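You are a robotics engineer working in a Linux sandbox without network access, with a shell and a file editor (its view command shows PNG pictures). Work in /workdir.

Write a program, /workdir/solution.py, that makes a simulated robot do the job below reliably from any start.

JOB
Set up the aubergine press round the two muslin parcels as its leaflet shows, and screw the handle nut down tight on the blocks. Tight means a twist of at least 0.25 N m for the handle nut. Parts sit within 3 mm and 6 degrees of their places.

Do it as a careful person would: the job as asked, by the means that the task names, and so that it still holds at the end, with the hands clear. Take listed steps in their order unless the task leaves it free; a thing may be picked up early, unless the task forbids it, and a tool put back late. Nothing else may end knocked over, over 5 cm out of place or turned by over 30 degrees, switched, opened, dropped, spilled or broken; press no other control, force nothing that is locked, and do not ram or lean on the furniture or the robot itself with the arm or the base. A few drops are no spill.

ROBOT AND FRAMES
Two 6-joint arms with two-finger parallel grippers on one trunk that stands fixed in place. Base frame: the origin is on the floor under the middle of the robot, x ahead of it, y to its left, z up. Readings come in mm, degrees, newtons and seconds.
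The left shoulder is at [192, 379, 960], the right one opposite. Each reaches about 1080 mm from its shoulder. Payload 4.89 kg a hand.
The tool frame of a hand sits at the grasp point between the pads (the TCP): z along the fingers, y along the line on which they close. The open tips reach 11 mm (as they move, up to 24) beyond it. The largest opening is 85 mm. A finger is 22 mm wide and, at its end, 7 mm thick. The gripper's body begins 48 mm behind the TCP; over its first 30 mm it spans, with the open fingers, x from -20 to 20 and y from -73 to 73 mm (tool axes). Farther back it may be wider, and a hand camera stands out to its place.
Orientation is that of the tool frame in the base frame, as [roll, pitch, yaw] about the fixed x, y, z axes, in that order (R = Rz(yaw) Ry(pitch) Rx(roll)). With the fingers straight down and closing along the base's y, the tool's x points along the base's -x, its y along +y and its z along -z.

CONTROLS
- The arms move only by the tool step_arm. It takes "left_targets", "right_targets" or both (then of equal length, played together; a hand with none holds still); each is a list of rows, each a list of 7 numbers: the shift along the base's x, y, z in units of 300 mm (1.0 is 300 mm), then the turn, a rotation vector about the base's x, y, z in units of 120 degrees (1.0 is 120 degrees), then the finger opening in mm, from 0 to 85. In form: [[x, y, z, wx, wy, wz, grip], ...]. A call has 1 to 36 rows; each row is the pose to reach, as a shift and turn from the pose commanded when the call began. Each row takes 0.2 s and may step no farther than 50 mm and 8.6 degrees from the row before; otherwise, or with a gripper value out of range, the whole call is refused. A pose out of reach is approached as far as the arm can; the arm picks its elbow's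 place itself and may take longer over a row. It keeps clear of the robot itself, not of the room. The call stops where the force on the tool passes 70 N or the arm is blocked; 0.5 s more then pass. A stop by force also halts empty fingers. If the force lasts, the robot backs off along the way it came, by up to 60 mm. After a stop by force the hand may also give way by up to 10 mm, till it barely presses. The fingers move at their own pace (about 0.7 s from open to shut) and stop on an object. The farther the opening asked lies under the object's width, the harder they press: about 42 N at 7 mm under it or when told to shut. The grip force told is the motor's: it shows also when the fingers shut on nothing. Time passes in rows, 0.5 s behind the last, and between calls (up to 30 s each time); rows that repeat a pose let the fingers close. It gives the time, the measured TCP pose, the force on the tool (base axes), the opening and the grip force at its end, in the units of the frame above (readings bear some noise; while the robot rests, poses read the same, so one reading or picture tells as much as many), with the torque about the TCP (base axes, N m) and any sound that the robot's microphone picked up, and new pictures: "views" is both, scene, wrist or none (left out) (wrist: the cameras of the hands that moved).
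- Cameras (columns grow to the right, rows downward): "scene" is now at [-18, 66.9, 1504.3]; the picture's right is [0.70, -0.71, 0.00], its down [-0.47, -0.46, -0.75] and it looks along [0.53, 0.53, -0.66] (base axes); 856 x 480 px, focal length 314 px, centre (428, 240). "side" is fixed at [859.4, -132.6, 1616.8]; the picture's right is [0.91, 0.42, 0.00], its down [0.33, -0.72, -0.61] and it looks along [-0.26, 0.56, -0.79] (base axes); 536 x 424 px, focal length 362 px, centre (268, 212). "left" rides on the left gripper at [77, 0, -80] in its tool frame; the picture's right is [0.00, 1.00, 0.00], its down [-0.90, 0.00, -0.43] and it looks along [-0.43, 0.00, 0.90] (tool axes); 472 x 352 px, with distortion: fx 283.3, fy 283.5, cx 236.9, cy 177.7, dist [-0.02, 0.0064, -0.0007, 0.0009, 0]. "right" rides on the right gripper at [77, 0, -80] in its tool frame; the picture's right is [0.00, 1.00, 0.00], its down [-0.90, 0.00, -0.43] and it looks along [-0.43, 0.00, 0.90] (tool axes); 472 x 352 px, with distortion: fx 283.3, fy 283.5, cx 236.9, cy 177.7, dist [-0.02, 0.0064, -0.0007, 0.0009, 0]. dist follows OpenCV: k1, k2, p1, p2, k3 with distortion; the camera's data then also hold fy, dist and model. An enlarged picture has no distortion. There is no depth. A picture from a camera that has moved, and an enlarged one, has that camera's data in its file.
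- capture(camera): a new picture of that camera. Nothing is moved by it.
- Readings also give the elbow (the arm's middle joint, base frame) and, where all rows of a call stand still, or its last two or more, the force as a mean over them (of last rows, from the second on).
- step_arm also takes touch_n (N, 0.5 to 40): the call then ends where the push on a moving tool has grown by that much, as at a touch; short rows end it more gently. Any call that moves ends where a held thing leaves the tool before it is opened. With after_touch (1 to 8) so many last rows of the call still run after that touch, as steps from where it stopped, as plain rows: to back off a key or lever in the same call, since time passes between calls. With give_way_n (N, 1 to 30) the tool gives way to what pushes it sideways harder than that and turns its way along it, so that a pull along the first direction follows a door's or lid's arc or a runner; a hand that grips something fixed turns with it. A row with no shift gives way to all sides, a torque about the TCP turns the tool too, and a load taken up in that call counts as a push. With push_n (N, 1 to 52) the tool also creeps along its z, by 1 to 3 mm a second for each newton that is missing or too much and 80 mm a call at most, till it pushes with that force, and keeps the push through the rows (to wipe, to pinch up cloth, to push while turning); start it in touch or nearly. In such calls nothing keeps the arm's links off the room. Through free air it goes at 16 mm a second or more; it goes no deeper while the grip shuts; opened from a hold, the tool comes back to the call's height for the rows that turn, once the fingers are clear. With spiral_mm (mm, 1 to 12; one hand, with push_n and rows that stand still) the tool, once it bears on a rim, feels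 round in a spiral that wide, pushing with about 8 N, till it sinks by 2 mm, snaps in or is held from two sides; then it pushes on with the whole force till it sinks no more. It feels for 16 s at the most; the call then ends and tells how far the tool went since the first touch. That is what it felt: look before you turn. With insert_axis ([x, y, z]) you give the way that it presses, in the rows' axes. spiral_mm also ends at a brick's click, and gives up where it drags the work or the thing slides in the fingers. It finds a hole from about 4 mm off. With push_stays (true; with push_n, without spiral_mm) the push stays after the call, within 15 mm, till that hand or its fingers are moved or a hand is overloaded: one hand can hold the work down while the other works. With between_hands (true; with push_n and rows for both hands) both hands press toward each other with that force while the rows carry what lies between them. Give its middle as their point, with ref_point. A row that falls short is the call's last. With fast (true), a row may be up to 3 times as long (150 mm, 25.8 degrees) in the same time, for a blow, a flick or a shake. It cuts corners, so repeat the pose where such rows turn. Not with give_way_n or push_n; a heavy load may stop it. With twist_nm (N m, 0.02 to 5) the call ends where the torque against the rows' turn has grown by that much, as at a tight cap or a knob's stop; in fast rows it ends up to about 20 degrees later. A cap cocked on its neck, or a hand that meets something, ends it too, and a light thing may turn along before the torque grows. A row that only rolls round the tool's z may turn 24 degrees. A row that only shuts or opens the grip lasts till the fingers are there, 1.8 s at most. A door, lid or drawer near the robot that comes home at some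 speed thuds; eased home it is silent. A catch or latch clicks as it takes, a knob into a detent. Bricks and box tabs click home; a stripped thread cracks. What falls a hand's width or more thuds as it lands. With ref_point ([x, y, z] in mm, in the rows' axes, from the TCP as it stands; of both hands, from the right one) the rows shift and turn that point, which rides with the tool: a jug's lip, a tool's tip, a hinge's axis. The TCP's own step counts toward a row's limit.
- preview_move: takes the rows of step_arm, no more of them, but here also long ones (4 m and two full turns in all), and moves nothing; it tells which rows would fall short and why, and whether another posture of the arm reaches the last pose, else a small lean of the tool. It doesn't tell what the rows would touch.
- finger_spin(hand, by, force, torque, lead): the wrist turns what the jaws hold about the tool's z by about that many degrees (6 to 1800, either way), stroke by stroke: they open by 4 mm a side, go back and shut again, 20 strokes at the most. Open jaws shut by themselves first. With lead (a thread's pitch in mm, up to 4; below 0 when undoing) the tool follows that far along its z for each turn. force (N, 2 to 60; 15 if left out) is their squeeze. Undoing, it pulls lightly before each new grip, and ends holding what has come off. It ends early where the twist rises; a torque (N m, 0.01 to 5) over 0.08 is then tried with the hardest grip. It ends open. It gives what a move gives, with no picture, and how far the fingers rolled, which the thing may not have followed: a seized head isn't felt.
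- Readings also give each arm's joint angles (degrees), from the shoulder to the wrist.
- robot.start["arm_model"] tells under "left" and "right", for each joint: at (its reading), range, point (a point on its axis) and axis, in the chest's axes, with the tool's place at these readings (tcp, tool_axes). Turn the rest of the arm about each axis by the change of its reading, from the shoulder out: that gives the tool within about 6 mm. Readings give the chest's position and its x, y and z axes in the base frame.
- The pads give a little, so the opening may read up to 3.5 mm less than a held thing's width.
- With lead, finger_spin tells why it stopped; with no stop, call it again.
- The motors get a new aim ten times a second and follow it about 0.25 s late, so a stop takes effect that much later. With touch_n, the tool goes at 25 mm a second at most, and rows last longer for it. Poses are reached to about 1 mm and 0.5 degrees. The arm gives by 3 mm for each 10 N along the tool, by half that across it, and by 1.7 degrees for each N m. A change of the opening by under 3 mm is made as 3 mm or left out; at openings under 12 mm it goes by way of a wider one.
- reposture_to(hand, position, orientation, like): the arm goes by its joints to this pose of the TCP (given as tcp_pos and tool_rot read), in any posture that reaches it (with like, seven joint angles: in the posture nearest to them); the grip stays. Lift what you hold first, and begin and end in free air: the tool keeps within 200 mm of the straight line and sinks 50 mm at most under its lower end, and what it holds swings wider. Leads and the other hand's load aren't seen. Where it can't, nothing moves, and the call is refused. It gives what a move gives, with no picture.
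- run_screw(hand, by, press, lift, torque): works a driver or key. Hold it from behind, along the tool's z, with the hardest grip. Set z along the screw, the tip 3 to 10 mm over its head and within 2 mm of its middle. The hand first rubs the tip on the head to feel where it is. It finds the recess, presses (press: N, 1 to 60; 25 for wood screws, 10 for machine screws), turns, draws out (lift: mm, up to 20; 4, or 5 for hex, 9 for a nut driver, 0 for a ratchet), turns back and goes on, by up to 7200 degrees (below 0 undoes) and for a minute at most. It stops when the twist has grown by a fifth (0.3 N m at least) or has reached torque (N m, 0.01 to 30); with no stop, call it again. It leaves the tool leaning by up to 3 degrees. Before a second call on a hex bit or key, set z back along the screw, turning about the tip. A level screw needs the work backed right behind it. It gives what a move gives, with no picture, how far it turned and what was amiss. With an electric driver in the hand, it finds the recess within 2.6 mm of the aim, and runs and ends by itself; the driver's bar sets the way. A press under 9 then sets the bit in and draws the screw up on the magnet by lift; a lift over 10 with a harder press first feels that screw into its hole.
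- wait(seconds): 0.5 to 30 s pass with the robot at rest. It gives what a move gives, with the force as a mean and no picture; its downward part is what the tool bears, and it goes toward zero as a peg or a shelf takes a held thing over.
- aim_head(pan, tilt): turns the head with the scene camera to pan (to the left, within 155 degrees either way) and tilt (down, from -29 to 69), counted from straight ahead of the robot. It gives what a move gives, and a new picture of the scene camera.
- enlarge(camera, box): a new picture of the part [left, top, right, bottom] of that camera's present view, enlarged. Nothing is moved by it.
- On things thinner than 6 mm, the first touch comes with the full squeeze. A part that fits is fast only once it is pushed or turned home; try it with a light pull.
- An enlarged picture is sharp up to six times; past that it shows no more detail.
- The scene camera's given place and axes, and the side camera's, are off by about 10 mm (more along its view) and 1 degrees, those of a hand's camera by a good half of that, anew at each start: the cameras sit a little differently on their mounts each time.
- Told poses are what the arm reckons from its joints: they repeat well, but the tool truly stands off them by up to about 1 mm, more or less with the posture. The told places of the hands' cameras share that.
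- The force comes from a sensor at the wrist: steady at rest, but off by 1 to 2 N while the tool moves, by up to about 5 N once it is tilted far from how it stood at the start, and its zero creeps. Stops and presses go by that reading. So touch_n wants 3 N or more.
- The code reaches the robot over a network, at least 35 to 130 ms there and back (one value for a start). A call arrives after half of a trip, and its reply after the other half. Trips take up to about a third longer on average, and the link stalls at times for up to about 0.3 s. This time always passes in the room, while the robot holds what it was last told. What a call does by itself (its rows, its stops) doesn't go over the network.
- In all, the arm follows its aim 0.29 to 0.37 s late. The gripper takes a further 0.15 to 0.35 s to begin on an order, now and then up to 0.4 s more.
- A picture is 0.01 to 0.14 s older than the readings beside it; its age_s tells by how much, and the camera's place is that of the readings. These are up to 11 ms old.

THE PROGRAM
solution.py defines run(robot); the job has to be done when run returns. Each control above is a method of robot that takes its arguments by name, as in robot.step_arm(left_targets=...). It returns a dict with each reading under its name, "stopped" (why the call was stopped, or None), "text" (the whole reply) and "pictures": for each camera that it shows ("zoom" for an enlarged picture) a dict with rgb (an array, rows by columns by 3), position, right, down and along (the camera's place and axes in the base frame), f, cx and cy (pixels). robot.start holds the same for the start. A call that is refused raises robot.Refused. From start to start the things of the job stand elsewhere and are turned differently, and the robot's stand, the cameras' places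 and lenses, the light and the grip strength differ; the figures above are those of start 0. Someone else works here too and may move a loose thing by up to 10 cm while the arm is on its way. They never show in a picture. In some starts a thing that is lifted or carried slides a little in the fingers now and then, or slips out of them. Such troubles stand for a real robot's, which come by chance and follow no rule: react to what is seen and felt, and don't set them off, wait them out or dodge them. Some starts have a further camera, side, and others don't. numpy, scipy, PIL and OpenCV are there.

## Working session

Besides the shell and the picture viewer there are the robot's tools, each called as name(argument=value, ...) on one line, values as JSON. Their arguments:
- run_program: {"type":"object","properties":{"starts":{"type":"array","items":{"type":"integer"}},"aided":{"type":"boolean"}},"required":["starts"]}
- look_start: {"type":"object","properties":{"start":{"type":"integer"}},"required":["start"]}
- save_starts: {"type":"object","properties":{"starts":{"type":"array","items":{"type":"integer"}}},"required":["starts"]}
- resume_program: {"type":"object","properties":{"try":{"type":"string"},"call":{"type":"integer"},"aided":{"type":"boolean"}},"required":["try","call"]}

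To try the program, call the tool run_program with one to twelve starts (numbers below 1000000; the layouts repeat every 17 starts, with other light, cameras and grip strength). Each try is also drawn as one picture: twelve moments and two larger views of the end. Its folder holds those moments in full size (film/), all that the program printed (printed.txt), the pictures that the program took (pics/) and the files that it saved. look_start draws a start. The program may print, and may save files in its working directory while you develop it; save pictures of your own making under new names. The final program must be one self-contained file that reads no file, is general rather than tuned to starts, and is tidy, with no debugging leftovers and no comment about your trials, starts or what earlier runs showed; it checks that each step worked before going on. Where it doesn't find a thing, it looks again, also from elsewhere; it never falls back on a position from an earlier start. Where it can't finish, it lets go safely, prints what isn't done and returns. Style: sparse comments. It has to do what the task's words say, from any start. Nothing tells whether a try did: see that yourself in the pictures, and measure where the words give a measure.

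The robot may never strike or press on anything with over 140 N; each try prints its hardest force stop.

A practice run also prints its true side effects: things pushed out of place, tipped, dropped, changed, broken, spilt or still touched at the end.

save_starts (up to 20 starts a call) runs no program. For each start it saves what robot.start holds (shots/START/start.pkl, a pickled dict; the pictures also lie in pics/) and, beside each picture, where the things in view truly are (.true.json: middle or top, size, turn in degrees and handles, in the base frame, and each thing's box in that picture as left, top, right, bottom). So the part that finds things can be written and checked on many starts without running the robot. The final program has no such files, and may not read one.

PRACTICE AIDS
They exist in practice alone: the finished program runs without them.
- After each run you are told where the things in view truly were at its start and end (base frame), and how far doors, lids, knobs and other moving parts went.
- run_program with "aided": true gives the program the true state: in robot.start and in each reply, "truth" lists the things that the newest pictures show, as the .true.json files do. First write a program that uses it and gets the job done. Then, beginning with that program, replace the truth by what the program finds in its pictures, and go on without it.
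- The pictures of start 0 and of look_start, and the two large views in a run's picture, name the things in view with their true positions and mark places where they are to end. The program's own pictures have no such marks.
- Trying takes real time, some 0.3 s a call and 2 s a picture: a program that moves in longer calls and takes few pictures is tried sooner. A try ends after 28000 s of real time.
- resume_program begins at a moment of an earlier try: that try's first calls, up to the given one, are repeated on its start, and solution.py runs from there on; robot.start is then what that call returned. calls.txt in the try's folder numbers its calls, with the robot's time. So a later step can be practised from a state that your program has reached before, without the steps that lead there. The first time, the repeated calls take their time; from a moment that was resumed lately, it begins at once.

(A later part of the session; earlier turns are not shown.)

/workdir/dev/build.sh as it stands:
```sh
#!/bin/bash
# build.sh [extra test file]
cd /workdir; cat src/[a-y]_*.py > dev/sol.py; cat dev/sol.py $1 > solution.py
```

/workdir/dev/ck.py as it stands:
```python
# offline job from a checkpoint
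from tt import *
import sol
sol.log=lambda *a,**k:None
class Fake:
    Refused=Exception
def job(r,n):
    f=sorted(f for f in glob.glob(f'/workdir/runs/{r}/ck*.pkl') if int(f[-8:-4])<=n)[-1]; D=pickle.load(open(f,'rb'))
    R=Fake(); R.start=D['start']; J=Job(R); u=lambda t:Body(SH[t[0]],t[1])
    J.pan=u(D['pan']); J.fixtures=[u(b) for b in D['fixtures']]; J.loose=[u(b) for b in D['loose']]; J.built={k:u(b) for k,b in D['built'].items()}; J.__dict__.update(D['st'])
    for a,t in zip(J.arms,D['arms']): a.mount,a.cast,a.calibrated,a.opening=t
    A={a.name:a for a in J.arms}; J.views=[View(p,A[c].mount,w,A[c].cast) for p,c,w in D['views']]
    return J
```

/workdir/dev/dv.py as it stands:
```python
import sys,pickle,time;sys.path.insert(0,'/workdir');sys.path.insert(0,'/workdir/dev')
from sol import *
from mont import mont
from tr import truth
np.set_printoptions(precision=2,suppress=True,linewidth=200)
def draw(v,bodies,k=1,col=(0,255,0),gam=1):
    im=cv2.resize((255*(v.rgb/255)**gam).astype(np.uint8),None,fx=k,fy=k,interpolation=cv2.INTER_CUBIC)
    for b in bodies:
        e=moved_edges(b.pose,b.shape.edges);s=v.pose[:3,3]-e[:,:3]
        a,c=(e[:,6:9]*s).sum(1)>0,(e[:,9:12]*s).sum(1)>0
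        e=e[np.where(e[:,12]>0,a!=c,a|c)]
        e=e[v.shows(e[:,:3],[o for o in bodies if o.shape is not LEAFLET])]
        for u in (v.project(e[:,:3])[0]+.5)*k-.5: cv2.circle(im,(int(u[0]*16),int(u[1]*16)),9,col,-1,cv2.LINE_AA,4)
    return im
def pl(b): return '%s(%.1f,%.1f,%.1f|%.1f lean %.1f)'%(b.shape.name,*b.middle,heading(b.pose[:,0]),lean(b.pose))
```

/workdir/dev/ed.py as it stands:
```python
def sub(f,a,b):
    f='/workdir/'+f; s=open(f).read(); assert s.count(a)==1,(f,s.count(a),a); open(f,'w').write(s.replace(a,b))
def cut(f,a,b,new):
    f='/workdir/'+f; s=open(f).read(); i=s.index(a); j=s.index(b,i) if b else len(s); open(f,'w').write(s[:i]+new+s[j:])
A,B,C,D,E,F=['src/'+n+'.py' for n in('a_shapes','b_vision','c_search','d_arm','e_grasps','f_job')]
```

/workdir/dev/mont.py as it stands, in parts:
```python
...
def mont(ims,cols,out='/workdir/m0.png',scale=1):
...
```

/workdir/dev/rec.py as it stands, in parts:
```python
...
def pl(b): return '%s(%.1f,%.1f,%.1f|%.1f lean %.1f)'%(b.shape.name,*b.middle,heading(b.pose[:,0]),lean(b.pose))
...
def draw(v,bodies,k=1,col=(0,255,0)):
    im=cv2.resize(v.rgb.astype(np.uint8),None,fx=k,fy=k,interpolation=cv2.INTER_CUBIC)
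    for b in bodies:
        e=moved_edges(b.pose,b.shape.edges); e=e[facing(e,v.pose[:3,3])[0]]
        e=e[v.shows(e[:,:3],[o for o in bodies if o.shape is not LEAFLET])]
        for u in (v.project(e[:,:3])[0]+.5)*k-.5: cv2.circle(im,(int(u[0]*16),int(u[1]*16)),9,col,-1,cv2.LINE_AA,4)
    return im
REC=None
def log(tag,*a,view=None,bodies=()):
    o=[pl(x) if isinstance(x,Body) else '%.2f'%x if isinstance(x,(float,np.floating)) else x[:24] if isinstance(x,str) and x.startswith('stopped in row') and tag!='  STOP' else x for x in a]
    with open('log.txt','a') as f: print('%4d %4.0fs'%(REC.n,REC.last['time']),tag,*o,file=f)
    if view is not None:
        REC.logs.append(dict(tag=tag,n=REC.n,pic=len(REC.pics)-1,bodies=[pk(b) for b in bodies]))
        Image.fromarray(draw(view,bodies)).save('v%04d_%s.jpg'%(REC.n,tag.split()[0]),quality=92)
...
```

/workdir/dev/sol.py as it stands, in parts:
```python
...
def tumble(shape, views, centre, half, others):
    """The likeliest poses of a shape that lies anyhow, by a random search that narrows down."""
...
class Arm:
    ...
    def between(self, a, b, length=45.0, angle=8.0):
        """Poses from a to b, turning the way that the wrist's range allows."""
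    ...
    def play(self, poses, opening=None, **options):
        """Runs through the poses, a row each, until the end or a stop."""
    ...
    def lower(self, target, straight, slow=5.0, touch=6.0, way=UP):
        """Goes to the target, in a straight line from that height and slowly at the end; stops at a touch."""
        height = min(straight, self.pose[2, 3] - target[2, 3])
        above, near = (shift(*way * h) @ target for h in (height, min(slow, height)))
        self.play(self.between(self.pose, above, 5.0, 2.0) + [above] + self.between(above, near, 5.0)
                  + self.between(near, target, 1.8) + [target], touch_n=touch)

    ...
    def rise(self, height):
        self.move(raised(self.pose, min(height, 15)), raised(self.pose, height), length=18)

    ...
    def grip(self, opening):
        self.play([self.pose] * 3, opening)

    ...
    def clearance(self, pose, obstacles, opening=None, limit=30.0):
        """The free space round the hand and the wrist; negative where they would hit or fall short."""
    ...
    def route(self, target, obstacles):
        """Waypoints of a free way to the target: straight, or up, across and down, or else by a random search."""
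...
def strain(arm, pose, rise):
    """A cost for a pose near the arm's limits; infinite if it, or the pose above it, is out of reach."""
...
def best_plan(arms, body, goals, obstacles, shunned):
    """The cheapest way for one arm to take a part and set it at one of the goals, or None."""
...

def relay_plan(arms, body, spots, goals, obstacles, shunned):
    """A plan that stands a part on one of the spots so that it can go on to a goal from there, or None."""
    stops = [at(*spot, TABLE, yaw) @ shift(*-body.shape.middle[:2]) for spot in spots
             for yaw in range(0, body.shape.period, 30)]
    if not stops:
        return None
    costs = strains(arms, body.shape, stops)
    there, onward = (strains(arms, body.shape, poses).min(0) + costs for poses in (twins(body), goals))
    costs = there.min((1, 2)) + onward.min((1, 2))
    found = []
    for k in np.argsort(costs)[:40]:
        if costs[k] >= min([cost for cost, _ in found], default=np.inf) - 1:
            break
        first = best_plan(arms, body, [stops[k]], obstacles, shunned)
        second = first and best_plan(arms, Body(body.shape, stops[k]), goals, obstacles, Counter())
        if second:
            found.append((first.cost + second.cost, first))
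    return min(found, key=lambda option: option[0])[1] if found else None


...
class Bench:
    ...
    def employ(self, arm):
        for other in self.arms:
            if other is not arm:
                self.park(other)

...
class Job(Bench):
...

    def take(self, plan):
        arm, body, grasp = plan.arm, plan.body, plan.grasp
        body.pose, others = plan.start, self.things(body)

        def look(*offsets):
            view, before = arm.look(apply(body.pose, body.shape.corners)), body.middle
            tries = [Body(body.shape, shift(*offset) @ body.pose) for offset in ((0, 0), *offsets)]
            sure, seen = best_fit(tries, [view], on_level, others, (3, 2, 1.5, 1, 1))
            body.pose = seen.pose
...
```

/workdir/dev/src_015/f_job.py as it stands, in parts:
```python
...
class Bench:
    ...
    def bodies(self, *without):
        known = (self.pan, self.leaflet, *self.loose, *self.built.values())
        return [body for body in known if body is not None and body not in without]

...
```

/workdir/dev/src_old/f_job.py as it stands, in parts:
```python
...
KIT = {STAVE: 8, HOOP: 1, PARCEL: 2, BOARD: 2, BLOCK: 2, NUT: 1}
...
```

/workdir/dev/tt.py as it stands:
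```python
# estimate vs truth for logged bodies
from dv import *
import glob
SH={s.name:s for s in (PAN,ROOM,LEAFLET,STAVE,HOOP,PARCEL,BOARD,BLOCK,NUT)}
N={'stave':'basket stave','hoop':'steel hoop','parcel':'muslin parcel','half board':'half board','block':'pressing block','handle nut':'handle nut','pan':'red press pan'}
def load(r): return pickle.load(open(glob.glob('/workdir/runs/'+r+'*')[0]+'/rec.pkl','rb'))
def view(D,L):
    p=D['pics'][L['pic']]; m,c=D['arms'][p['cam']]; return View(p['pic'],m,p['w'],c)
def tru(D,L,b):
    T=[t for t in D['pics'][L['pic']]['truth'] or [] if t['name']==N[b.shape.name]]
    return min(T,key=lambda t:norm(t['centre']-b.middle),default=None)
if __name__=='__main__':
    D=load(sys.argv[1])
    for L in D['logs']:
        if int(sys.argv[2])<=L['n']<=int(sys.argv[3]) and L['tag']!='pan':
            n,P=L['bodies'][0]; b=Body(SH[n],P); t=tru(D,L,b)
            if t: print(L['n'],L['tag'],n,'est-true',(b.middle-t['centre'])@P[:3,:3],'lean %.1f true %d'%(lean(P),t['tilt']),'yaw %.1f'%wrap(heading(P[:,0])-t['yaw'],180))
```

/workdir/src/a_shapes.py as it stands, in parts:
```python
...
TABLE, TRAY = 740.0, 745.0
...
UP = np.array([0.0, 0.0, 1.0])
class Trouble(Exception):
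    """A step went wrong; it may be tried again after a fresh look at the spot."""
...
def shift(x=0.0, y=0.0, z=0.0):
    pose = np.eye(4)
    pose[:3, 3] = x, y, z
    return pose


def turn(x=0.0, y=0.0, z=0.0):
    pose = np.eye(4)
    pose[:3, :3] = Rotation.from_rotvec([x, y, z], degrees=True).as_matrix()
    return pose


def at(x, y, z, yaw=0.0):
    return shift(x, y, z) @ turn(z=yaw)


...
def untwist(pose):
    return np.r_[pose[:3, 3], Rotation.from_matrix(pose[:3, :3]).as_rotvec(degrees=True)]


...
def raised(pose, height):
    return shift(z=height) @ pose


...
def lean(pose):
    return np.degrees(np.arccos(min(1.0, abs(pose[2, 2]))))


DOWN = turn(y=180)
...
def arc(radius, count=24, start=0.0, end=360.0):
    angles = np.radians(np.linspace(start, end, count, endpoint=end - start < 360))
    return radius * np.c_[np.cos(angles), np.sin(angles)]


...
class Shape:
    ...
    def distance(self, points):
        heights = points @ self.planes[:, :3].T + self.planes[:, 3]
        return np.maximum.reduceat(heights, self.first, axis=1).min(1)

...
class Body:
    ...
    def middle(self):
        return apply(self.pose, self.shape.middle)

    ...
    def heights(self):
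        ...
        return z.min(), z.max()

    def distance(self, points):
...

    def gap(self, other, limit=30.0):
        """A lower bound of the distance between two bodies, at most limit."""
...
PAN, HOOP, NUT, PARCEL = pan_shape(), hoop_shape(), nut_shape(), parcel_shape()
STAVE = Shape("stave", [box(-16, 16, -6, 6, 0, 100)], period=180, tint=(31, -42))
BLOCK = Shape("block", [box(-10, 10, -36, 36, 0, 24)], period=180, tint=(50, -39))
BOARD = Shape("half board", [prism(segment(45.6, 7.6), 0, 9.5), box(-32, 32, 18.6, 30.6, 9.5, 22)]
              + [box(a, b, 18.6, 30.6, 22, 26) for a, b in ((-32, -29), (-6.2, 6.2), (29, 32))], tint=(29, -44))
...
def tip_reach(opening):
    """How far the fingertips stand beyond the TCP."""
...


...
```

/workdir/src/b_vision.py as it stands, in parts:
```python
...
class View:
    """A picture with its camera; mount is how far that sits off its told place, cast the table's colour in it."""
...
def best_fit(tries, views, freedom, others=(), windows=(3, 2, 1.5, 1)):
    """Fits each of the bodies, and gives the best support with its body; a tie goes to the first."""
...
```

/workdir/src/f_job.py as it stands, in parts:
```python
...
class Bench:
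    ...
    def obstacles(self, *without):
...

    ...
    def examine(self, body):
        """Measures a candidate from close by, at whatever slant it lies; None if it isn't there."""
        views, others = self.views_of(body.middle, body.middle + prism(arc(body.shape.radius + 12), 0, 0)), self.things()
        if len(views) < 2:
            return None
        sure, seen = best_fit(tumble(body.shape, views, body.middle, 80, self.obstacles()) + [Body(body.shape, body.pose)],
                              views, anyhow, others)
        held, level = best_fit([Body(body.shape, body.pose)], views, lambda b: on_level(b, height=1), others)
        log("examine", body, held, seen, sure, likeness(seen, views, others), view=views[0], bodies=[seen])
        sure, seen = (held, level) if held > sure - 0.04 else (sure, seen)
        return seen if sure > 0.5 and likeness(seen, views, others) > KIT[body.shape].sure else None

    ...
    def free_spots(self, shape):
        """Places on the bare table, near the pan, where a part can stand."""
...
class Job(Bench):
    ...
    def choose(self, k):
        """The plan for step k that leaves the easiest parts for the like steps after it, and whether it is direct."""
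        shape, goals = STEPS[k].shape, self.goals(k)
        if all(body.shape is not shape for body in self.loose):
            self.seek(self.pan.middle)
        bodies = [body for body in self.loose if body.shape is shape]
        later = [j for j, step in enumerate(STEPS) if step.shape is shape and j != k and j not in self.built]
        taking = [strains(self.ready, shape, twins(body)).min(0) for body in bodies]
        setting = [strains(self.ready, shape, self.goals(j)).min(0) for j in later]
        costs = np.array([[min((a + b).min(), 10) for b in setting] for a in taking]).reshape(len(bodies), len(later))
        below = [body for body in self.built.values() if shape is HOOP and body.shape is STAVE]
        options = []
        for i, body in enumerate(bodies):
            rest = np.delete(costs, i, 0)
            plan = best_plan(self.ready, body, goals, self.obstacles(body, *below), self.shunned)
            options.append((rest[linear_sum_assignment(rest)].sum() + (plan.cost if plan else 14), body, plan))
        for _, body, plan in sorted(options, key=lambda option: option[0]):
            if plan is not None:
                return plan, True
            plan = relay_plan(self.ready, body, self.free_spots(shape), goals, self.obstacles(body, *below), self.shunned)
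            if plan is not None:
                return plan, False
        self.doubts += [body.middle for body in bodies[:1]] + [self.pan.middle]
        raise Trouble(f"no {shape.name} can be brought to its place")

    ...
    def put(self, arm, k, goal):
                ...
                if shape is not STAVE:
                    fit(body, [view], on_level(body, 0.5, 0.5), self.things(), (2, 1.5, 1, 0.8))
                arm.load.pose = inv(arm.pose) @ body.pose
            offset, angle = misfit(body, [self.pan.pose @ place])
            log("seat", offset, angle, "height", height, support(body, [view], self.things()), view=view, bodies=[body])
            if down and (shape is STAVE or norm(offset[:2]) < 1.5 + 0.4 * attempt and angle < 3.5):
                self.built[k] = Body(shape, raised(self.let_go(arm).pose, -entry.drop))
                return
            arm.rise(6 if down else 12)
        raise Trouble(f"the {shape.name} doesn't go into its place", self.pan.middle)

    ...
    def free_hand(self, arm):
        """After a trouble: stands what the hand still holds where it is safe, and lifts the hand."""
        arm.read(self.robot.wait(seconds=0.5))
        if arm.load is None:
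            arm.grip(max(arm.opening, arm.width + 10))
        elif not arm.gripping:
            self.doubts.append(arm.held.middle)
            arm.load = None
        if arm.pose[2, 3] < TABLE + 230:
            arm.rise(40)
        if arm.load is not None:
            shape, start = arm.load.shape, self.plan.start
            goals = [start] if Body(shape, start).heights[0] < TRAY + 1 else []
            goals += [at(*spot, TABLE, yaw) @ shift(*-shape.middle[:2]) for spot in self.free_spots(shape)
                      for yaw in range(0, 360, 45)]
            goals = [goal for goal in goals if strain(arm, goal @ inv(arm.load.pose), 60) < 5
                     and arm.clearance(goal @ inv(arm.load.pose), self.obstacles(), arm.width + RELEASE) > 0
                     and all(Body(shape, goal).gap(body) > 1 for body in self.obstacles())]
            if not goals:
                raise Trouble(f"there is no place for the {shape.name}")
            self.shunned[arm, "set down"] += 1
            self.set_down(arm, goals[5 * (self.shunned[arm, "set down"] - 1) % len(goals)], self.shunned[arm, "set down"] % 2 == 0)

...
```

```bash
cd /workdir/dev; cat > z2.py <<'E'
from ed import *
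sub(E,'''def relay_plan(''','''def standing(shape, spots):
    return [at(*spot, TABLE, yaw) @ shift(*-shape.middle[:2]) for spot in spots for yaw in range(0, 360, 30)]


def relay_plan(''')
sub(E,'''    stops = [at(*spot, TABLE, yaw) @ shift(*-body.shape.middle[:2]) for spot in spots
             for yaw in range(0, body.shape.period, 30)]
''','''    stops = standing(body.shape, spots)
''')
sub(E,"np.argsort(costs)[:40]","np.argsort(costs)[:80]")
sub(F,'''        self.doubts += [body.middle for body in bodies[:1]]''','''        for other in self.loose:
            if any(body.gap(other) < 25 for body in bodies if body is not other):
                stops = standing(other.shape, self.free_spots(other.shape))
                plan = stops and best_plan(self.ready, other, stops, self.obstacles(other), self.shunned)
                if plan:
                    return plan, False
        self.doubts += [body.middle for body in bodies[:1]]''')
sub(F,'''            goals = [start] if Body(shape, start).heights[0] < TRAY + 1 else []
            goals += [at(*spot, TABLE, yaw) @ shift(*-shape.middle[:2]) for spot in self.free_spots(shape)
                      for yaw in range(0, 360, 45)]
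''','''            goals = standing(shape, self.free_spots(shape)) + [start] * (Body(shape, start).heights[0] < TRAY + 1)
''')
sub(F,'''            arm.rise(6 if down else 12)
''','''            if arm.slid > 5 and not down:
                break
            arm.rise(6 if down else 12)
''')
sub(F,'''        sure, seen = best_fit(tumble(body.shape, views, body.middle, 80, self.obstacles()) + [Body(body.shape, body.pose)],
                              views, anyhow, others)
''','''        tries = [Body(body.shape, body.pose), *tumble(body.shape, views, body.middle, 80, self.obstacles())]
        sure, seen = best_fit([other for other in tries if norm(other.middle - body.middle) < 45], views, anyhow, others)
''')
E
python z2.py; sed -i 's/\[start\] \* (Body(shape, start).heights\[0\] < TRAY + 1)/[start] * int(Body(shape, start).heights[0] < TRAY + 1)/' ../src/f_job.py; ./build.sh dev/rec.py; cat > z5.py <<'E'
from ck import *
J=job('020_start12',207); t=time.time(); print([len(J.free_spots(s)) for s in KIT]); p,d=J.choose(9); print(pl(p.body),d,p.goal[:2,3],p.cost,time.time()-t)
E
python z5.py
cat > hook_drop.py <<'E'

# practice only: lets parts fall to exercise the recovery
_travel=Arm.travel
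RND=None; DROPPED=Counter()
def travel(self,target,obstacles,opening=None):
    global RND
    RND=RND or np.random.default_rng(int(abs(REC.start['left_tcp_pos'][0])*10+REC.start['pictures']['scene']['f']*100)+SEED)
    sh=self.load and self.load.shape
    if sh and DROPPED[sh]<QUOTA.get(sh,0) and RND.random()<CHANCE.get(sh,.6):
        DROPPED[sh]+=1
        poses=[self.pose]
        for t in self.route(target,obstacles): poses+=self.between(poses[-1],t)
        poses+=poses[-1:]*5; i=int(RND.uniform(0,1)*(len(poses)-5)); o=self.opening
        self.play(poses[:max(i-1,1)]); self.play(poses[max(i-1,1):i+5],min(85,self.width+8)); self.grip(o)
        log('DROP',sh.name,i,len(poses)-5,self.held)
        raise Trouble('forced drop')
    _travel(self,target,obstacles,opening)
Arm.travel=travel
SEED=0
QUOTA={PARCEL:1,STAVE:3,HOOP:1,BOARD:1,BLOCK:1,NUT:1}
CHANCE={STAVE:.35}
E
cat rec.py hook_drop.py > t_all.py; ./build.sh dev/t_all.py
```

```text
[2, 10, 0, 1, 3, 0, 0]Traceback (most recent call last):
  File "/workdir/dev/z5.py", line 2, in <module>
    J=job('020_start12',207); t=time.time(); print([len(J.free_spots(s)) for s in KIT]); p,d=J.choose(9); print(pl(p.body),d,p.goal[:2,3],p.cost,time.time()-t)
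                                                                                             ~~~~~~~~^^^
  File "/workdir/dev/sol.py", line 1435, in choose
    raise Trouble(f"no {shape.name} can be brought to its place")
sol.Trouble: no stave can be brought to its place
```

```bash
cd /workdir/dev; cat > z2.py <<'E'
from ed import *
cut(F,"        for other in self.loose:\n            if any(body.gap(other) < 25","        self.doubts += [body.middle for body in bodies[:1]]",'''        for body in bodies:
            if body.heights[1] < TRAY + 45 and min(map(body.gap, self.obstacles(body))) < 28:
                self.draw_out(body)
                raise Trouble(f"a {shape.name} lay too close to its neighbours", body.middle)
''')
sub(F,'''    def take(self, plan):''','''    def draw_out(self, body):
        """Slides a low part into the open, with the shut fingertips on its top."""
        others = self.obstacles(body)

        def room(move):
            return sum(min(Body(body.shape, shift(*move * share) @ body.pose).gap(other, 40) for other in others)
                       for share in (0.2, 0.6, 1)) - 40 * self.shunned[tuple(move)]

        def cost(arm, pose):
            return strain(arm, pose, 60) - min(arm.clearance(p, others, 0, 10.0) for p in (pose, shift(*move) @ pose))

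        move = max(arc(35, 12), key=room)
        self.shunned[tuple(move)] += 1
        column = body.middle + np.outer(np.arange(50), UP)
        top = column[np.flatnonzero(body.distance(column) < 0).max(initial=0)]
        poses = [shift(*top) @ turn(z=yaw) @ turn(y=tilt) @ DOWN @ shift(z=-tip_reach(0))
                 for yaw in range(0, 360, 30) for tilt in (0, 15, 30)]
        arm, pose = min(product(self.ready, poses), key=lambda option: cost(*option) + lean(option[1]) / 10)
        if cost(arm, pose) > 0:
            return
        self.employ(arm)
        arm.travel(raised(pose, 40), self.obstacles(), opening=0)
        arm.lower(raised(pose, -5), 40, slow=14, touch=4)
        log("draw", move, untwist(inv(pose) @ arm.pose), arm.force, arm.stopped)
        arm.move(shift(*move) @ arm.pose, length=4, push_n=5)
        log("drawn", untwist(inv(pose) @ arm.pose), arm.force, arm.stopped)
        arm.rise(60)
        self.loose.remove(body)

    def take(self, plan):''')
E
python z2.py; ./build.sh dev/rec.py; ls ../runs/020_start12/ck02*; grep -n "" ../runs/020_start12/calls.txt | sed -n '205,211p' | cut -c1-120; grep "=== ck" ../runs/020_start12/log.txt | sed -n 10,14p
```

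```text
../runs/020_start12/ck0207.pkl
../runs/020_start12/ck0212.pkl
../runs/020_start12/ck0225.pkl
../runs/020_start12/ck0233.pkl
../runs/020_start12/ck0237.pkl
../runs/020_start12/ck0250.pkl
../runs/020_start12/ck0258.pkl
../runs/020_start12/ck0262.pkl
../runs/020_start12/ck0275.pkl
../runs/020_start12/ck0283.pkl
../runs/020_start12/ck0287.pkl
205:205 460.7 s step_arm
206:206 462.5 s step_arm
207:207 462.6 s enlarge
208:208 479.3 s wait
209:209 481.1 s step_arm
210:210 482.7 s step_arm
211:211 483.9 s wait
 146  344s === ck 5
 160  370s === ck 6
 174  394s === ck 7
 188  421s === ck 8
 207  462s === ck 9
```

```bash
cd /workdir/dev; cat > res.sh <<'E'
#!/bin/bash
# res.sh RUN CALL [hook]: build a solution that resumes from a checkpoint
cd /workdir/dev; (cat rec.py $3; echo "RESUME='/workdir/runs/$1/ck$(printf %04d $2).pkl'") > t_all.py; ./build.sh dev/t_all.py; ls /workdir/runs/$1/ck$(printf %04d $2).pkl
E
chmod +x res.sh; ./res.sh 020_start12 207 hook_drop.py
```

```text
/workdir/runs/020_start12/ck0207.pkl
```

resume_program(try="020_start12", call=207, aided=true)

```text
start 12: the program ran to its end; ended at 3843 s after 1065 calls; force stops 0; side effects: none; picture: runs/021_start12/film.png
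truly, at the start (base frame, mm): red press pan middle [750.0, -60.0, 813.0], turned -81.0 degrees; basket stave middle [827.0, 175.0, 795.0], turned -79.0 degrees; basket stave middle [888.0, 261.0, 795.0], turned 80.0 degrees; basket stave middle [987.0, 265.0, 790.0], turned -44.0 degrees; basket stave middle [769.0, 303.0, 795.0], turned -124.0 degrees; basket stave middle [920.0, 290.0, 795.0], turned -90.0 degrees; basket stave middle [952.0, 194.0, 795.0], turned 98.0 degrees; basket stave middle [689.0, 85.0, 795.0], turned -140.0 degrees; basket stave middle [886.0, 83.0, 795.0], turned 20.0 degrees; steel hoop middle [737.0, 200.0, 754.0], turned -90.0 degrees; muslin parcel middle [889.0, -271.0, 771.0], turned 99.0 degrees; half board middle [809.0, -268.0, 758.0], turned -88.0 degrees; pressing block middle [678.0, -235.0, 757.0], turned 75.0 degrees; muslin parcel middle [882.0, -382.0, 771.0], turned -88.0 degrees; half board middle [813.0, -384.0, 758.0], turned -88.0 degrees; pressing block middle [684.0, -286.0, 757.0], turned 100.0 degrees
truly, at the end (base frame, mm): red press pan middle [750.0, -59.0, 813.0], turned -82.0 degrees; basket stave middle [726.0, -101.0, 802.0], turned 143.0 degrees; basket stave middle [750.0, -4.0, 802.0], turned 8.0 degrees; basket stave middle [705.0, -66.0, 802.0], turned -82.0 degrees; basket stave middle [791.0, -15.0, 802.0], turned 143.0 degrees; basket stave middle [715.0, -26.0, 802.0], turned 53.0 degrees; basket stave middle [766.0, -112.0, 802.0], turned -172.0 degrees; basket stave middle [802.0, -90.0, 802.0], turned -127.0 degrees; basket stave middle [812.0, -50.0, 802.0], turned -82.0 degrees; steel hoop middle [744.0, 80.0, 767.0], turned 42.0 degrees; muslin parcel middle [784.0, -52.0, 792.0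], turned -80.0 degrees; half board middle [809.0, -268.0, 758.0], turned -88.0 degrees; pressing block middle [678.0, -235.0, 757.0], turned 75.0 degrees; muslin parcel middle [733.0, -60.0, 792.0], turned 98.0 degrees; half board middle [813.0, -384.0, 758.0], turned -88.0 degrees; pressing block middle [684.0, -286.0, 757.0], turned 100.0 degrees
stave x8 1.0/0; hoop x1 159.3/11; parcel x2 2.5/2; half b x2 338.8/6; block x2 243.3/23
NOT DONE no hoop can be brought to its place 10 t=3843 ['a stave lay too close to its neighbours', 'forced drop', "the pan isn't where it was", "the stave isn't where it was", "the stave isn't where it was", "the right arm didn't arrive (None)", "the stave isn't where it was", "the stave isn't where it was", "the right arm didn't arrive (None)", "the stave isn't where it was", 'no hoop can be brought to its place', 'no hoop can be brought to its place', 'no hoop can be brought to its place', 'no hoop can be brought to its place', 'no hoop can be brought to its place', 'no hoop can be brought to its place', 'no hoop can be brought to its place', 'no hoop can be brought to its place', 'no hoop can be brought to its place', 'no hoop can be brought to its place']
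```

```bash
cd /workdir; grep -E "TROUBLE|DROP|draw|SLID|found|examine|gone|plan|WRONG|find_pan|review| look | down " runs/021_start12/log.txt | head -90 | cut -c1-175
```

```text
 210  501s draw [ 30.31 -17.5 ] [-0.6  -0.16 -1.08  0.    0.1   0.  ] [ 0.4 -0.1  1.6] stopped in row 16 (left 
 211  504s drawn [-30.67  16.31  -0.88   0.     0.3    0.  ] [-3.6  1.   6.6] None
 212  506s TROUBLE a stave lay too close to its neighbours
 229  540s examine stave(789.0,116.6,751.0|123.9 lean 90.0) 0.88 stave(789.0,116.3,750.1|123.8 lean 89.9) 0.89 0.79
 229  540s found stave(789.1,116.3,750.2|123.8 lean 90.0) 2.45
 229  540s plan 9 stave(789.1,116.3,750.2|123.8 lean 90.0) left 50.00 32 36 14.73 direct
 231  553s look stave(788.3,116.1,750.2|-56.3 lean 90.0) [-0.75 -0.19  0.  ] 0.88
 232  556s down [-0.2  -0.59 -0.03  0.17  0.2  -0.04] [ 0.  -0.2  1.2] None
 233  556s look stave(789.2,117.1,750.2|-56.0 lean 90.0) [0.88 0.96 0.  ] 0.76
 238  568s hold [ 0.24  0.46 -2.65  0.16  0.01  0.01] 0.81 31.90 [2.6 0. ] 0.82 0.61 SLID
 243  578s plan 10 hoop(737.1,201.2,754.5|0.0 lean 0.0) left 0.00 16 32 0.00 direct
 245  586s look hoop(736.8,200.5,754.5|0.0 lean 0.0) [-0.34 -0.72  0.  ] 0.98
 246  589s down [ 0.24  0.17  0.26  0.2  -0.1  -0.1 ] [-0.1  0.1  0.1] None
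 247  589s look hoop(737.0,200.5,754.5|0.0 lean 0.0) [0.18 0.01 0.  ] 1.00
 253  600s DROP hoop 11 12 hoop(759.0,-57.4,909.0|53.6 lean 0.3)
 253  600s TROUBLE forced drop
 264  620s find_pan pan(751.3,-59.6,812.5|-81.1 lean 0.0) 0.65
 270  634s review 5 6
 277  684s examine hoop(971.9,-67.9,801.0|-98.9 lean 46.5) 0.00 hoop(976.9,-70.3,814.2|-62.4 lean 56.5) 1.00 0.62
 277  684s found hoop(976.9,-70.3,814.2|-62.4 lean 56.5) 1.93
 283  704s examine stave(809.4,-244.3,780.7|3.9 lean 82.4) 0.28 stave(793.7,-282.2,784.0|95.7 lean 36.9) 0.46 0.24
 289  721s find_pan pan(751.5,-59.0,812.5|-81.2 lean 0.0) 0.57
 295  732s TROUBLE the pan isn't where it was
 305  750s find_pan pan(751.4,-59.4,812.5|-81.4 lean 0.0) 0.56
 311  763s review 5 6
 311  763s gone hoop(976.9,-70.3,814.2|-62.4 lean 56.5)
 318  808s examine hoop(965.1,-111.4,801.6|-115.6 lean 46.2) 0.00 hoop(981.9,-125.8,837.8|97.7 lean 69.8) 1.00 0.66
 318  808s found hoop(981.9,-125.8,837.8|97.7 lean 69.8) 1.92
 324  827s examine stave(796.6,-239.9,799.8|-177.0 lean 65.1) 0.24 stave(793.5,-244.8,771.5|169.6 lean 88.6) 0.49 0.23
 330  849s examine stave(542.8,-212.6,800.1|-47.7 lean 67.4) 0.14 stave(533.8,-256.8,804.8|90.2 lean 18.8) 0.39 0.16
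 336  866s find_pan pan(751.6,-59.1,812.5|-81.3 lean 0.0) 0.59
 342  877s review 5 7
 348  903s examine stave(797.2,-283.5,787.3|3.3 lean 89.4) 0.27 stave(799.5,-263.0,770.1|-17.5 lean 86.3) 0.47 0.32
 362  955s examine stave(754.8,-9.0,833.3|7.6 lean 8.2) 0.33 stave(751.7,-11.7,815.2|9.6 lean 7.6) 0.58 0.42
 362  955s found stave(751.7,-11.7,815.2|9.6 lean 7.6) 1.26
 382 1032s gone hoop(981.9,-125.8,837.8|97.7 lean 69.8)
 388 1068s examine hoop(976.8,-191.4,816.9|-60.2 lean 66.6) 0.00 hoop(980.9,-153.6,829.3|101.4 lean 69.7) 1.00 0.67
 388 1068s found hoop(980.9,-153.6,829.3|101.4 lean 69.7) 1.87
 409 1131s examine stave(796.4,-398.3,800.3|-83.6 lean 45.6) 0.29 stave(793.9,-391.0,782.1|118.8 lean 72.4) 0.42 0.21
 409 1131s plan 4 stave(751.7,-11.7,815.2|9.6 lean 7.6) right 0.00 12 16 6.99 direct
 411 1142s look stave(752.0,-12.1,815.2|-170.3 lean 7.6) [ 0.32 -0.45 -0.  ] 0.58
 412 1146s down [ 0.4   0.39 -5.53  0.24 -0.33 -0.19] [-0.1 -0.9  1.5] stopped in row 13 (right
 413 1146s look stave(752.7,-12.1,815.2|-171.0 lean 7.6) [0.62 0.06 0.  ] 0.48
 414 1148s TROUBLE the stave isn't where it was
 425 1164s find_pan pan(751.3,-59.6,812.5|-81.6 lean 0.0) 0.54
 431 1177s review 5 6
 437 1200s examine stave(750.9,-12.2,817.3|8.5 lean 11.6) 0.43 stave(751.4,-10.5,804.8|8.9 lean 7.8) 0.81 0.67
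 443 1217s examine stave(543.1,-207.4,786.9|-21.7 lean 46.9) 0.11 stave(539.5,-201.4,761.9|-94.1 lean 69.5) 0.37 0.15
 449 1232s find_pan pan(751.5,-59.3,812.5|-81.5 lean 0.0) 0.56
 455 1246s review 5 6
 470 1308s examine stave(754.1,-9.5,831.6|7.2 lean 7.9) 0.31 stave(751.8,-13.6,829.2|9.2 lean 7.5) 0.55 0.33
 470 1308s found stave(751.8,-13.6,829.2|9.2 lean 7.5) 1.28
 496 1405s gone hoop(980.9,-153.6,829.3|101.4 lean 69.7)
 502 1446s examine hoop(958.9,-199.3,855.2|67.9 lean 66.5) 0.00 hoop(965.8,-165.6,855.4|65.2 lean 67.8) 1.00 0.65
 502 1446s found hoop(965.8,-165.6,855.4|65.2 lean 67.8) 1.80
 508 1465s examine stave(822.0,-350.6,811.3|-46.3 lean 69.0) 0.24 stave(811.4,-380.7,788.2|49.3 lean 64.1) 0.40 0.24
 520 1505s examine stave(792.2,-304.5,811.2|99.0 lean 49.8) 0.27 stave(787.1,-285.1,820.7|-80.3 lean 42.9) 0.41 0.20
 526 1524s examine stave(789.2,-311.8,844.0|97.1 lean 43.5) 0.28 stave(788.7,-345.1,818.3|-99.8 lean 52.7) 0.34 0.16
 526 1524s plan 4 stave(751.8,-13.6,829.2|9.2 lean 7.5) right 0.00 12 28 2.54 direct
 528 1535s look stave(752.9,-13.4,829.2|-169.2 lean 7.5) [ 1.06  0.22 -0.  ] 0.52
 529 1539s down [-0.4   0.87 -0.98  0.27  0.07 -0.29] [-0.7  1.2  3.9] None
 530 1539s look stave(752.1,-13.1,829.2|-168.5 lean 7.5) [-0.76  0.26 -0.  ] 0.50
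 533 1545s TROUBLE the stave isn't where it was
 544 1562s find_pan pan(751.3,-59.5,812.5|-81.6 lean 0.0) 0.55
 550 1575s review 5 6
 556 1599s examine stave(571.6,-209.2,785.6|160.2 lean 46.1) 0.10 stave(572.9,-204.7,790.2|-89.4 lean 15.7) 0.50 0.17
 562 1615s find_pan pan(751.6,-59.4,812.5|-81.4 lean 0.0) 0.57
 568 1628s review 5 6
 574 1650s examine stave(798.4,-279.3,779.4|-178.7 lean 79.3) 0.21 stave(790.1,-279.6,784.8|107.0 lean 50.8) 0.51 0.24
 588 1699s examine stave(755.1,-6.3,836.7|8.0 lean 10.1) 0.28 stave(735.9,-9.9,803.8|-172.5 lean 9.5) 0.54 0.37
 600 1736s examine stave(794.8,-352.7,827.9|83.6 lean 47.0) 0.29 stave(789.0,-340.8,796.4|110.8 lean 54.4) 0.35 0.15
 620 1800s gone hoop(965.8,-165.6,855.4|65.2 lean 67.8)
 626 1838s examine hoop(972.4,-196.9,824.4|-42.7 lean 66.5) 0.00 hoop(975.0,-157.1,843.7|109.5 lean 69.8) 1.00 0.66
 626 1838s found hoop(975.0,-157.1,843.7|109.5 lean 69.8) 1.81
 638 1880s examine stave(786.4,-315.1,833.9|107.4 lean 43.5) 0.34 stave(786.1,-316.1,834.6|109.1 lean 42.8) 0.32 0.13
 644 1896s examine stave(788.0,-406.5,810.5|-89.1 lean 15.0) 0.42 stave(793.4,-400.4,775.6|1.5 lean 89.9) 0.49 0.22
 650 1914s find_pan pan(751.6,-59.0,812.5|-81.1 lean 0.0) 0.57
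 656 1925s review 5 7
 662 1940s examine stave(785.6,-255.4,761.0|-154.6 lean 90.0) 0.26 stave(785.2,-255.0,760.2|-179.2 lean 89.9) 0.44 0.16
 668 1967s examine stave(796.8,-255.3,768.9|169.9 lean 89.5) 0.31 stave(792.2,-280.2,790.3|-82.0 lean 38.5) 0.42 0.22
 696 2074s gone hoop(975.0,-157.1,843.7|109.5 lean 69.8)
 702 2114s examine hoop(956.6,-198.3,861.5|55.8 lean 66.7) 0.00 hoop(970.4,-178.6,838.8|29.6 lean 67.5) 1.00 0.64
 702 2114s found hoop(970.4,-178.6,838.8|29.6 lean 67.5) 1.82
 717 2161s plan 4 stave(753.3,-12.6,802.4|9.4 lean 2.0) right 38.00 12 28 8.22 direct
 718 2180s TROUBLE the right arm didn't arrive (None)
 723 2189s plan 4 stave(753.3,-12.6,802.4|9.4 lean 2.0) left 38.00 12 28 8.22 direct
 726 2198s look stave(750.8,-7.6,802.4|8.4 lean 2.0) [-2.43  4.93 -0.  ] 0.52
 727 2200s down [-23.3   -0.21 -27.28   0.04   0.32  -0.02] [-0.8  3.9  0.3] stopped in row 6 (left h
 728 2200s look stave(750.8,-8.4,802.4|7.6 lean 2.0) [ 0.   -0.76 -0.  ] 0.57
 729 2203s TROUBLE the stave isn't where it was
```

```bash
cd /workdir/dev; awk '$1>=264 && $1<=271' ../runs/021_start12/log.txt | cut -c1-150; python - <<'E'
from tt import *
D=load('021_start12'); ims=[]
for p in [p for p in D['pics'] if 264<p['n']<=277]:
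    ims.append(p['pic']['rgb']); 
print([(t['centre'],t['tilt']) for p in D['pics'] if 264<p['n']<=270 for t in p['truth'] or [] if 'hoop' in t['name']][:1])
L=[L for L in D['logs'] if L['tag']=='examine' and L['n']==277][0]; b=Body(HOOP,L['bodies'][0][1])
ims=ims[:3]+[draw(View(p['pic'],D['arms'][p['cam']][0],p['w']),[b]) for p in D['pics'] if 270<p['n']<=277]
mont(ims,3)
E
```

```text
 264  620s find_pan pan(751.3,-59.6,812.5|-81.1 lean 0.0) 0.65
 270  634s pan [-0.05 -0.28 -0.26] 0.54
 270  634s   in press hoop(758.4,-52.7,845.7|0.0 lean 0.1) 0.31 [-0.77  5.6  -0.32] 0.09 
 270  634s   in press hoop(783.8,-66.3,846.6|3.5 lean 0.4) 0.25 [24.64 -7.99  0.59] 0.36 
 270  634s   in press hoop(759.1,-58.2,846.6|-81.3 lean 0.1) 0.25 [-0.04  0.05  0.62] 0.13 
 270  634s   in press stave(726.8,-102.1,801.2|143.9 lean 0.6) 0.81 [-0.25 -0.11 -0.27] 0.66 *
 270  634s   in press stave(803.2,-90.0,801.6|53.4 lean 0.2) 0.78 [0.34 0.44 0.07] 0.36 *
 270  634s   in press stave(767.3,-112.1,801.4|8.8 lean 0.5) 0.76 [-0.   -0.19 -0.12] 0.48 *
 270  634s   in press stave(788.4,-18.0,801.5|143.0 lean 0.3) 0.73 [-2.87 -3.46  0.02] 0.74 *
 270  634s   in press stave(753.4,-16.1,802.8|7.8 lean 0.7) 0.60 [  2.42 -11.46   1.29] 1.09 
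 270  634s   in press stave(722.2,-27.5,801.6|53.2 lean 0.6) 0.56 [ 6.74 -1.41  0.08] 0.79 
 270  634s   in press stave(821.7,-60.3,802.0|96.8 lean 0.3) 0.56 [  8.92 -10.17   0.52] 1.87 
 270  634s   in press stave(701.4,-72.9,801.8|97.3 lean 0.8) 0.55 [-4.15 -6.45  0.32] 1.60 
 270  634s   in press stave(706.2,-67.2,801.5|98.1 lean 0.7) 0.39 [ 0.65 -0.74 -0.01] 0.95 
 270  634s   in press stave(706.0,-67.4,801.5|-82.3 lean 0.7) 0.38 [ 0.5  -0.92 -0.02] 1.17 
 270  634s   in press stave(751.4,-4.3,801.8|-172.4 lean 0.2) 0.35 [0.4  0.38 0.32] 1.13 
 270  634s   in press stave(714.9,-25.8,801.5|-124.8 lean 0.3) 0.35 [-0.58  0.3   0.04] 1.56 
 270  634s   in press stave(812.7,-51.5,801.5|-77.6 lean 0.2) 0.34 [-0.11 -1.4  -0.05] 3.73 
 270  634s   in press stave(751.9,-4.6,801.9|8.5 lean 0.8) 0.33 [0.89 0.03 0.39] 0.84 
 270  634s   in press stave(812.7,-51.5,801.5|102.6 lean 0.1) 0.32 [-0.1  -1.44 -0.05] 3.88 
 270  634s   in press stave(714.8,-25.9,801.5|-124.1 lean 0.3) 0.30 [-0.63  0.27  0.03] 2.21 
 270  634s   in press stave(653.2,19.8,801.1|88.0 lean 0.3) 0.18 [-62.29  45.96  -0.42] 34.31 
 270  634s review 5 6
[([756.0, -27.0, 833.0], 57)]
```

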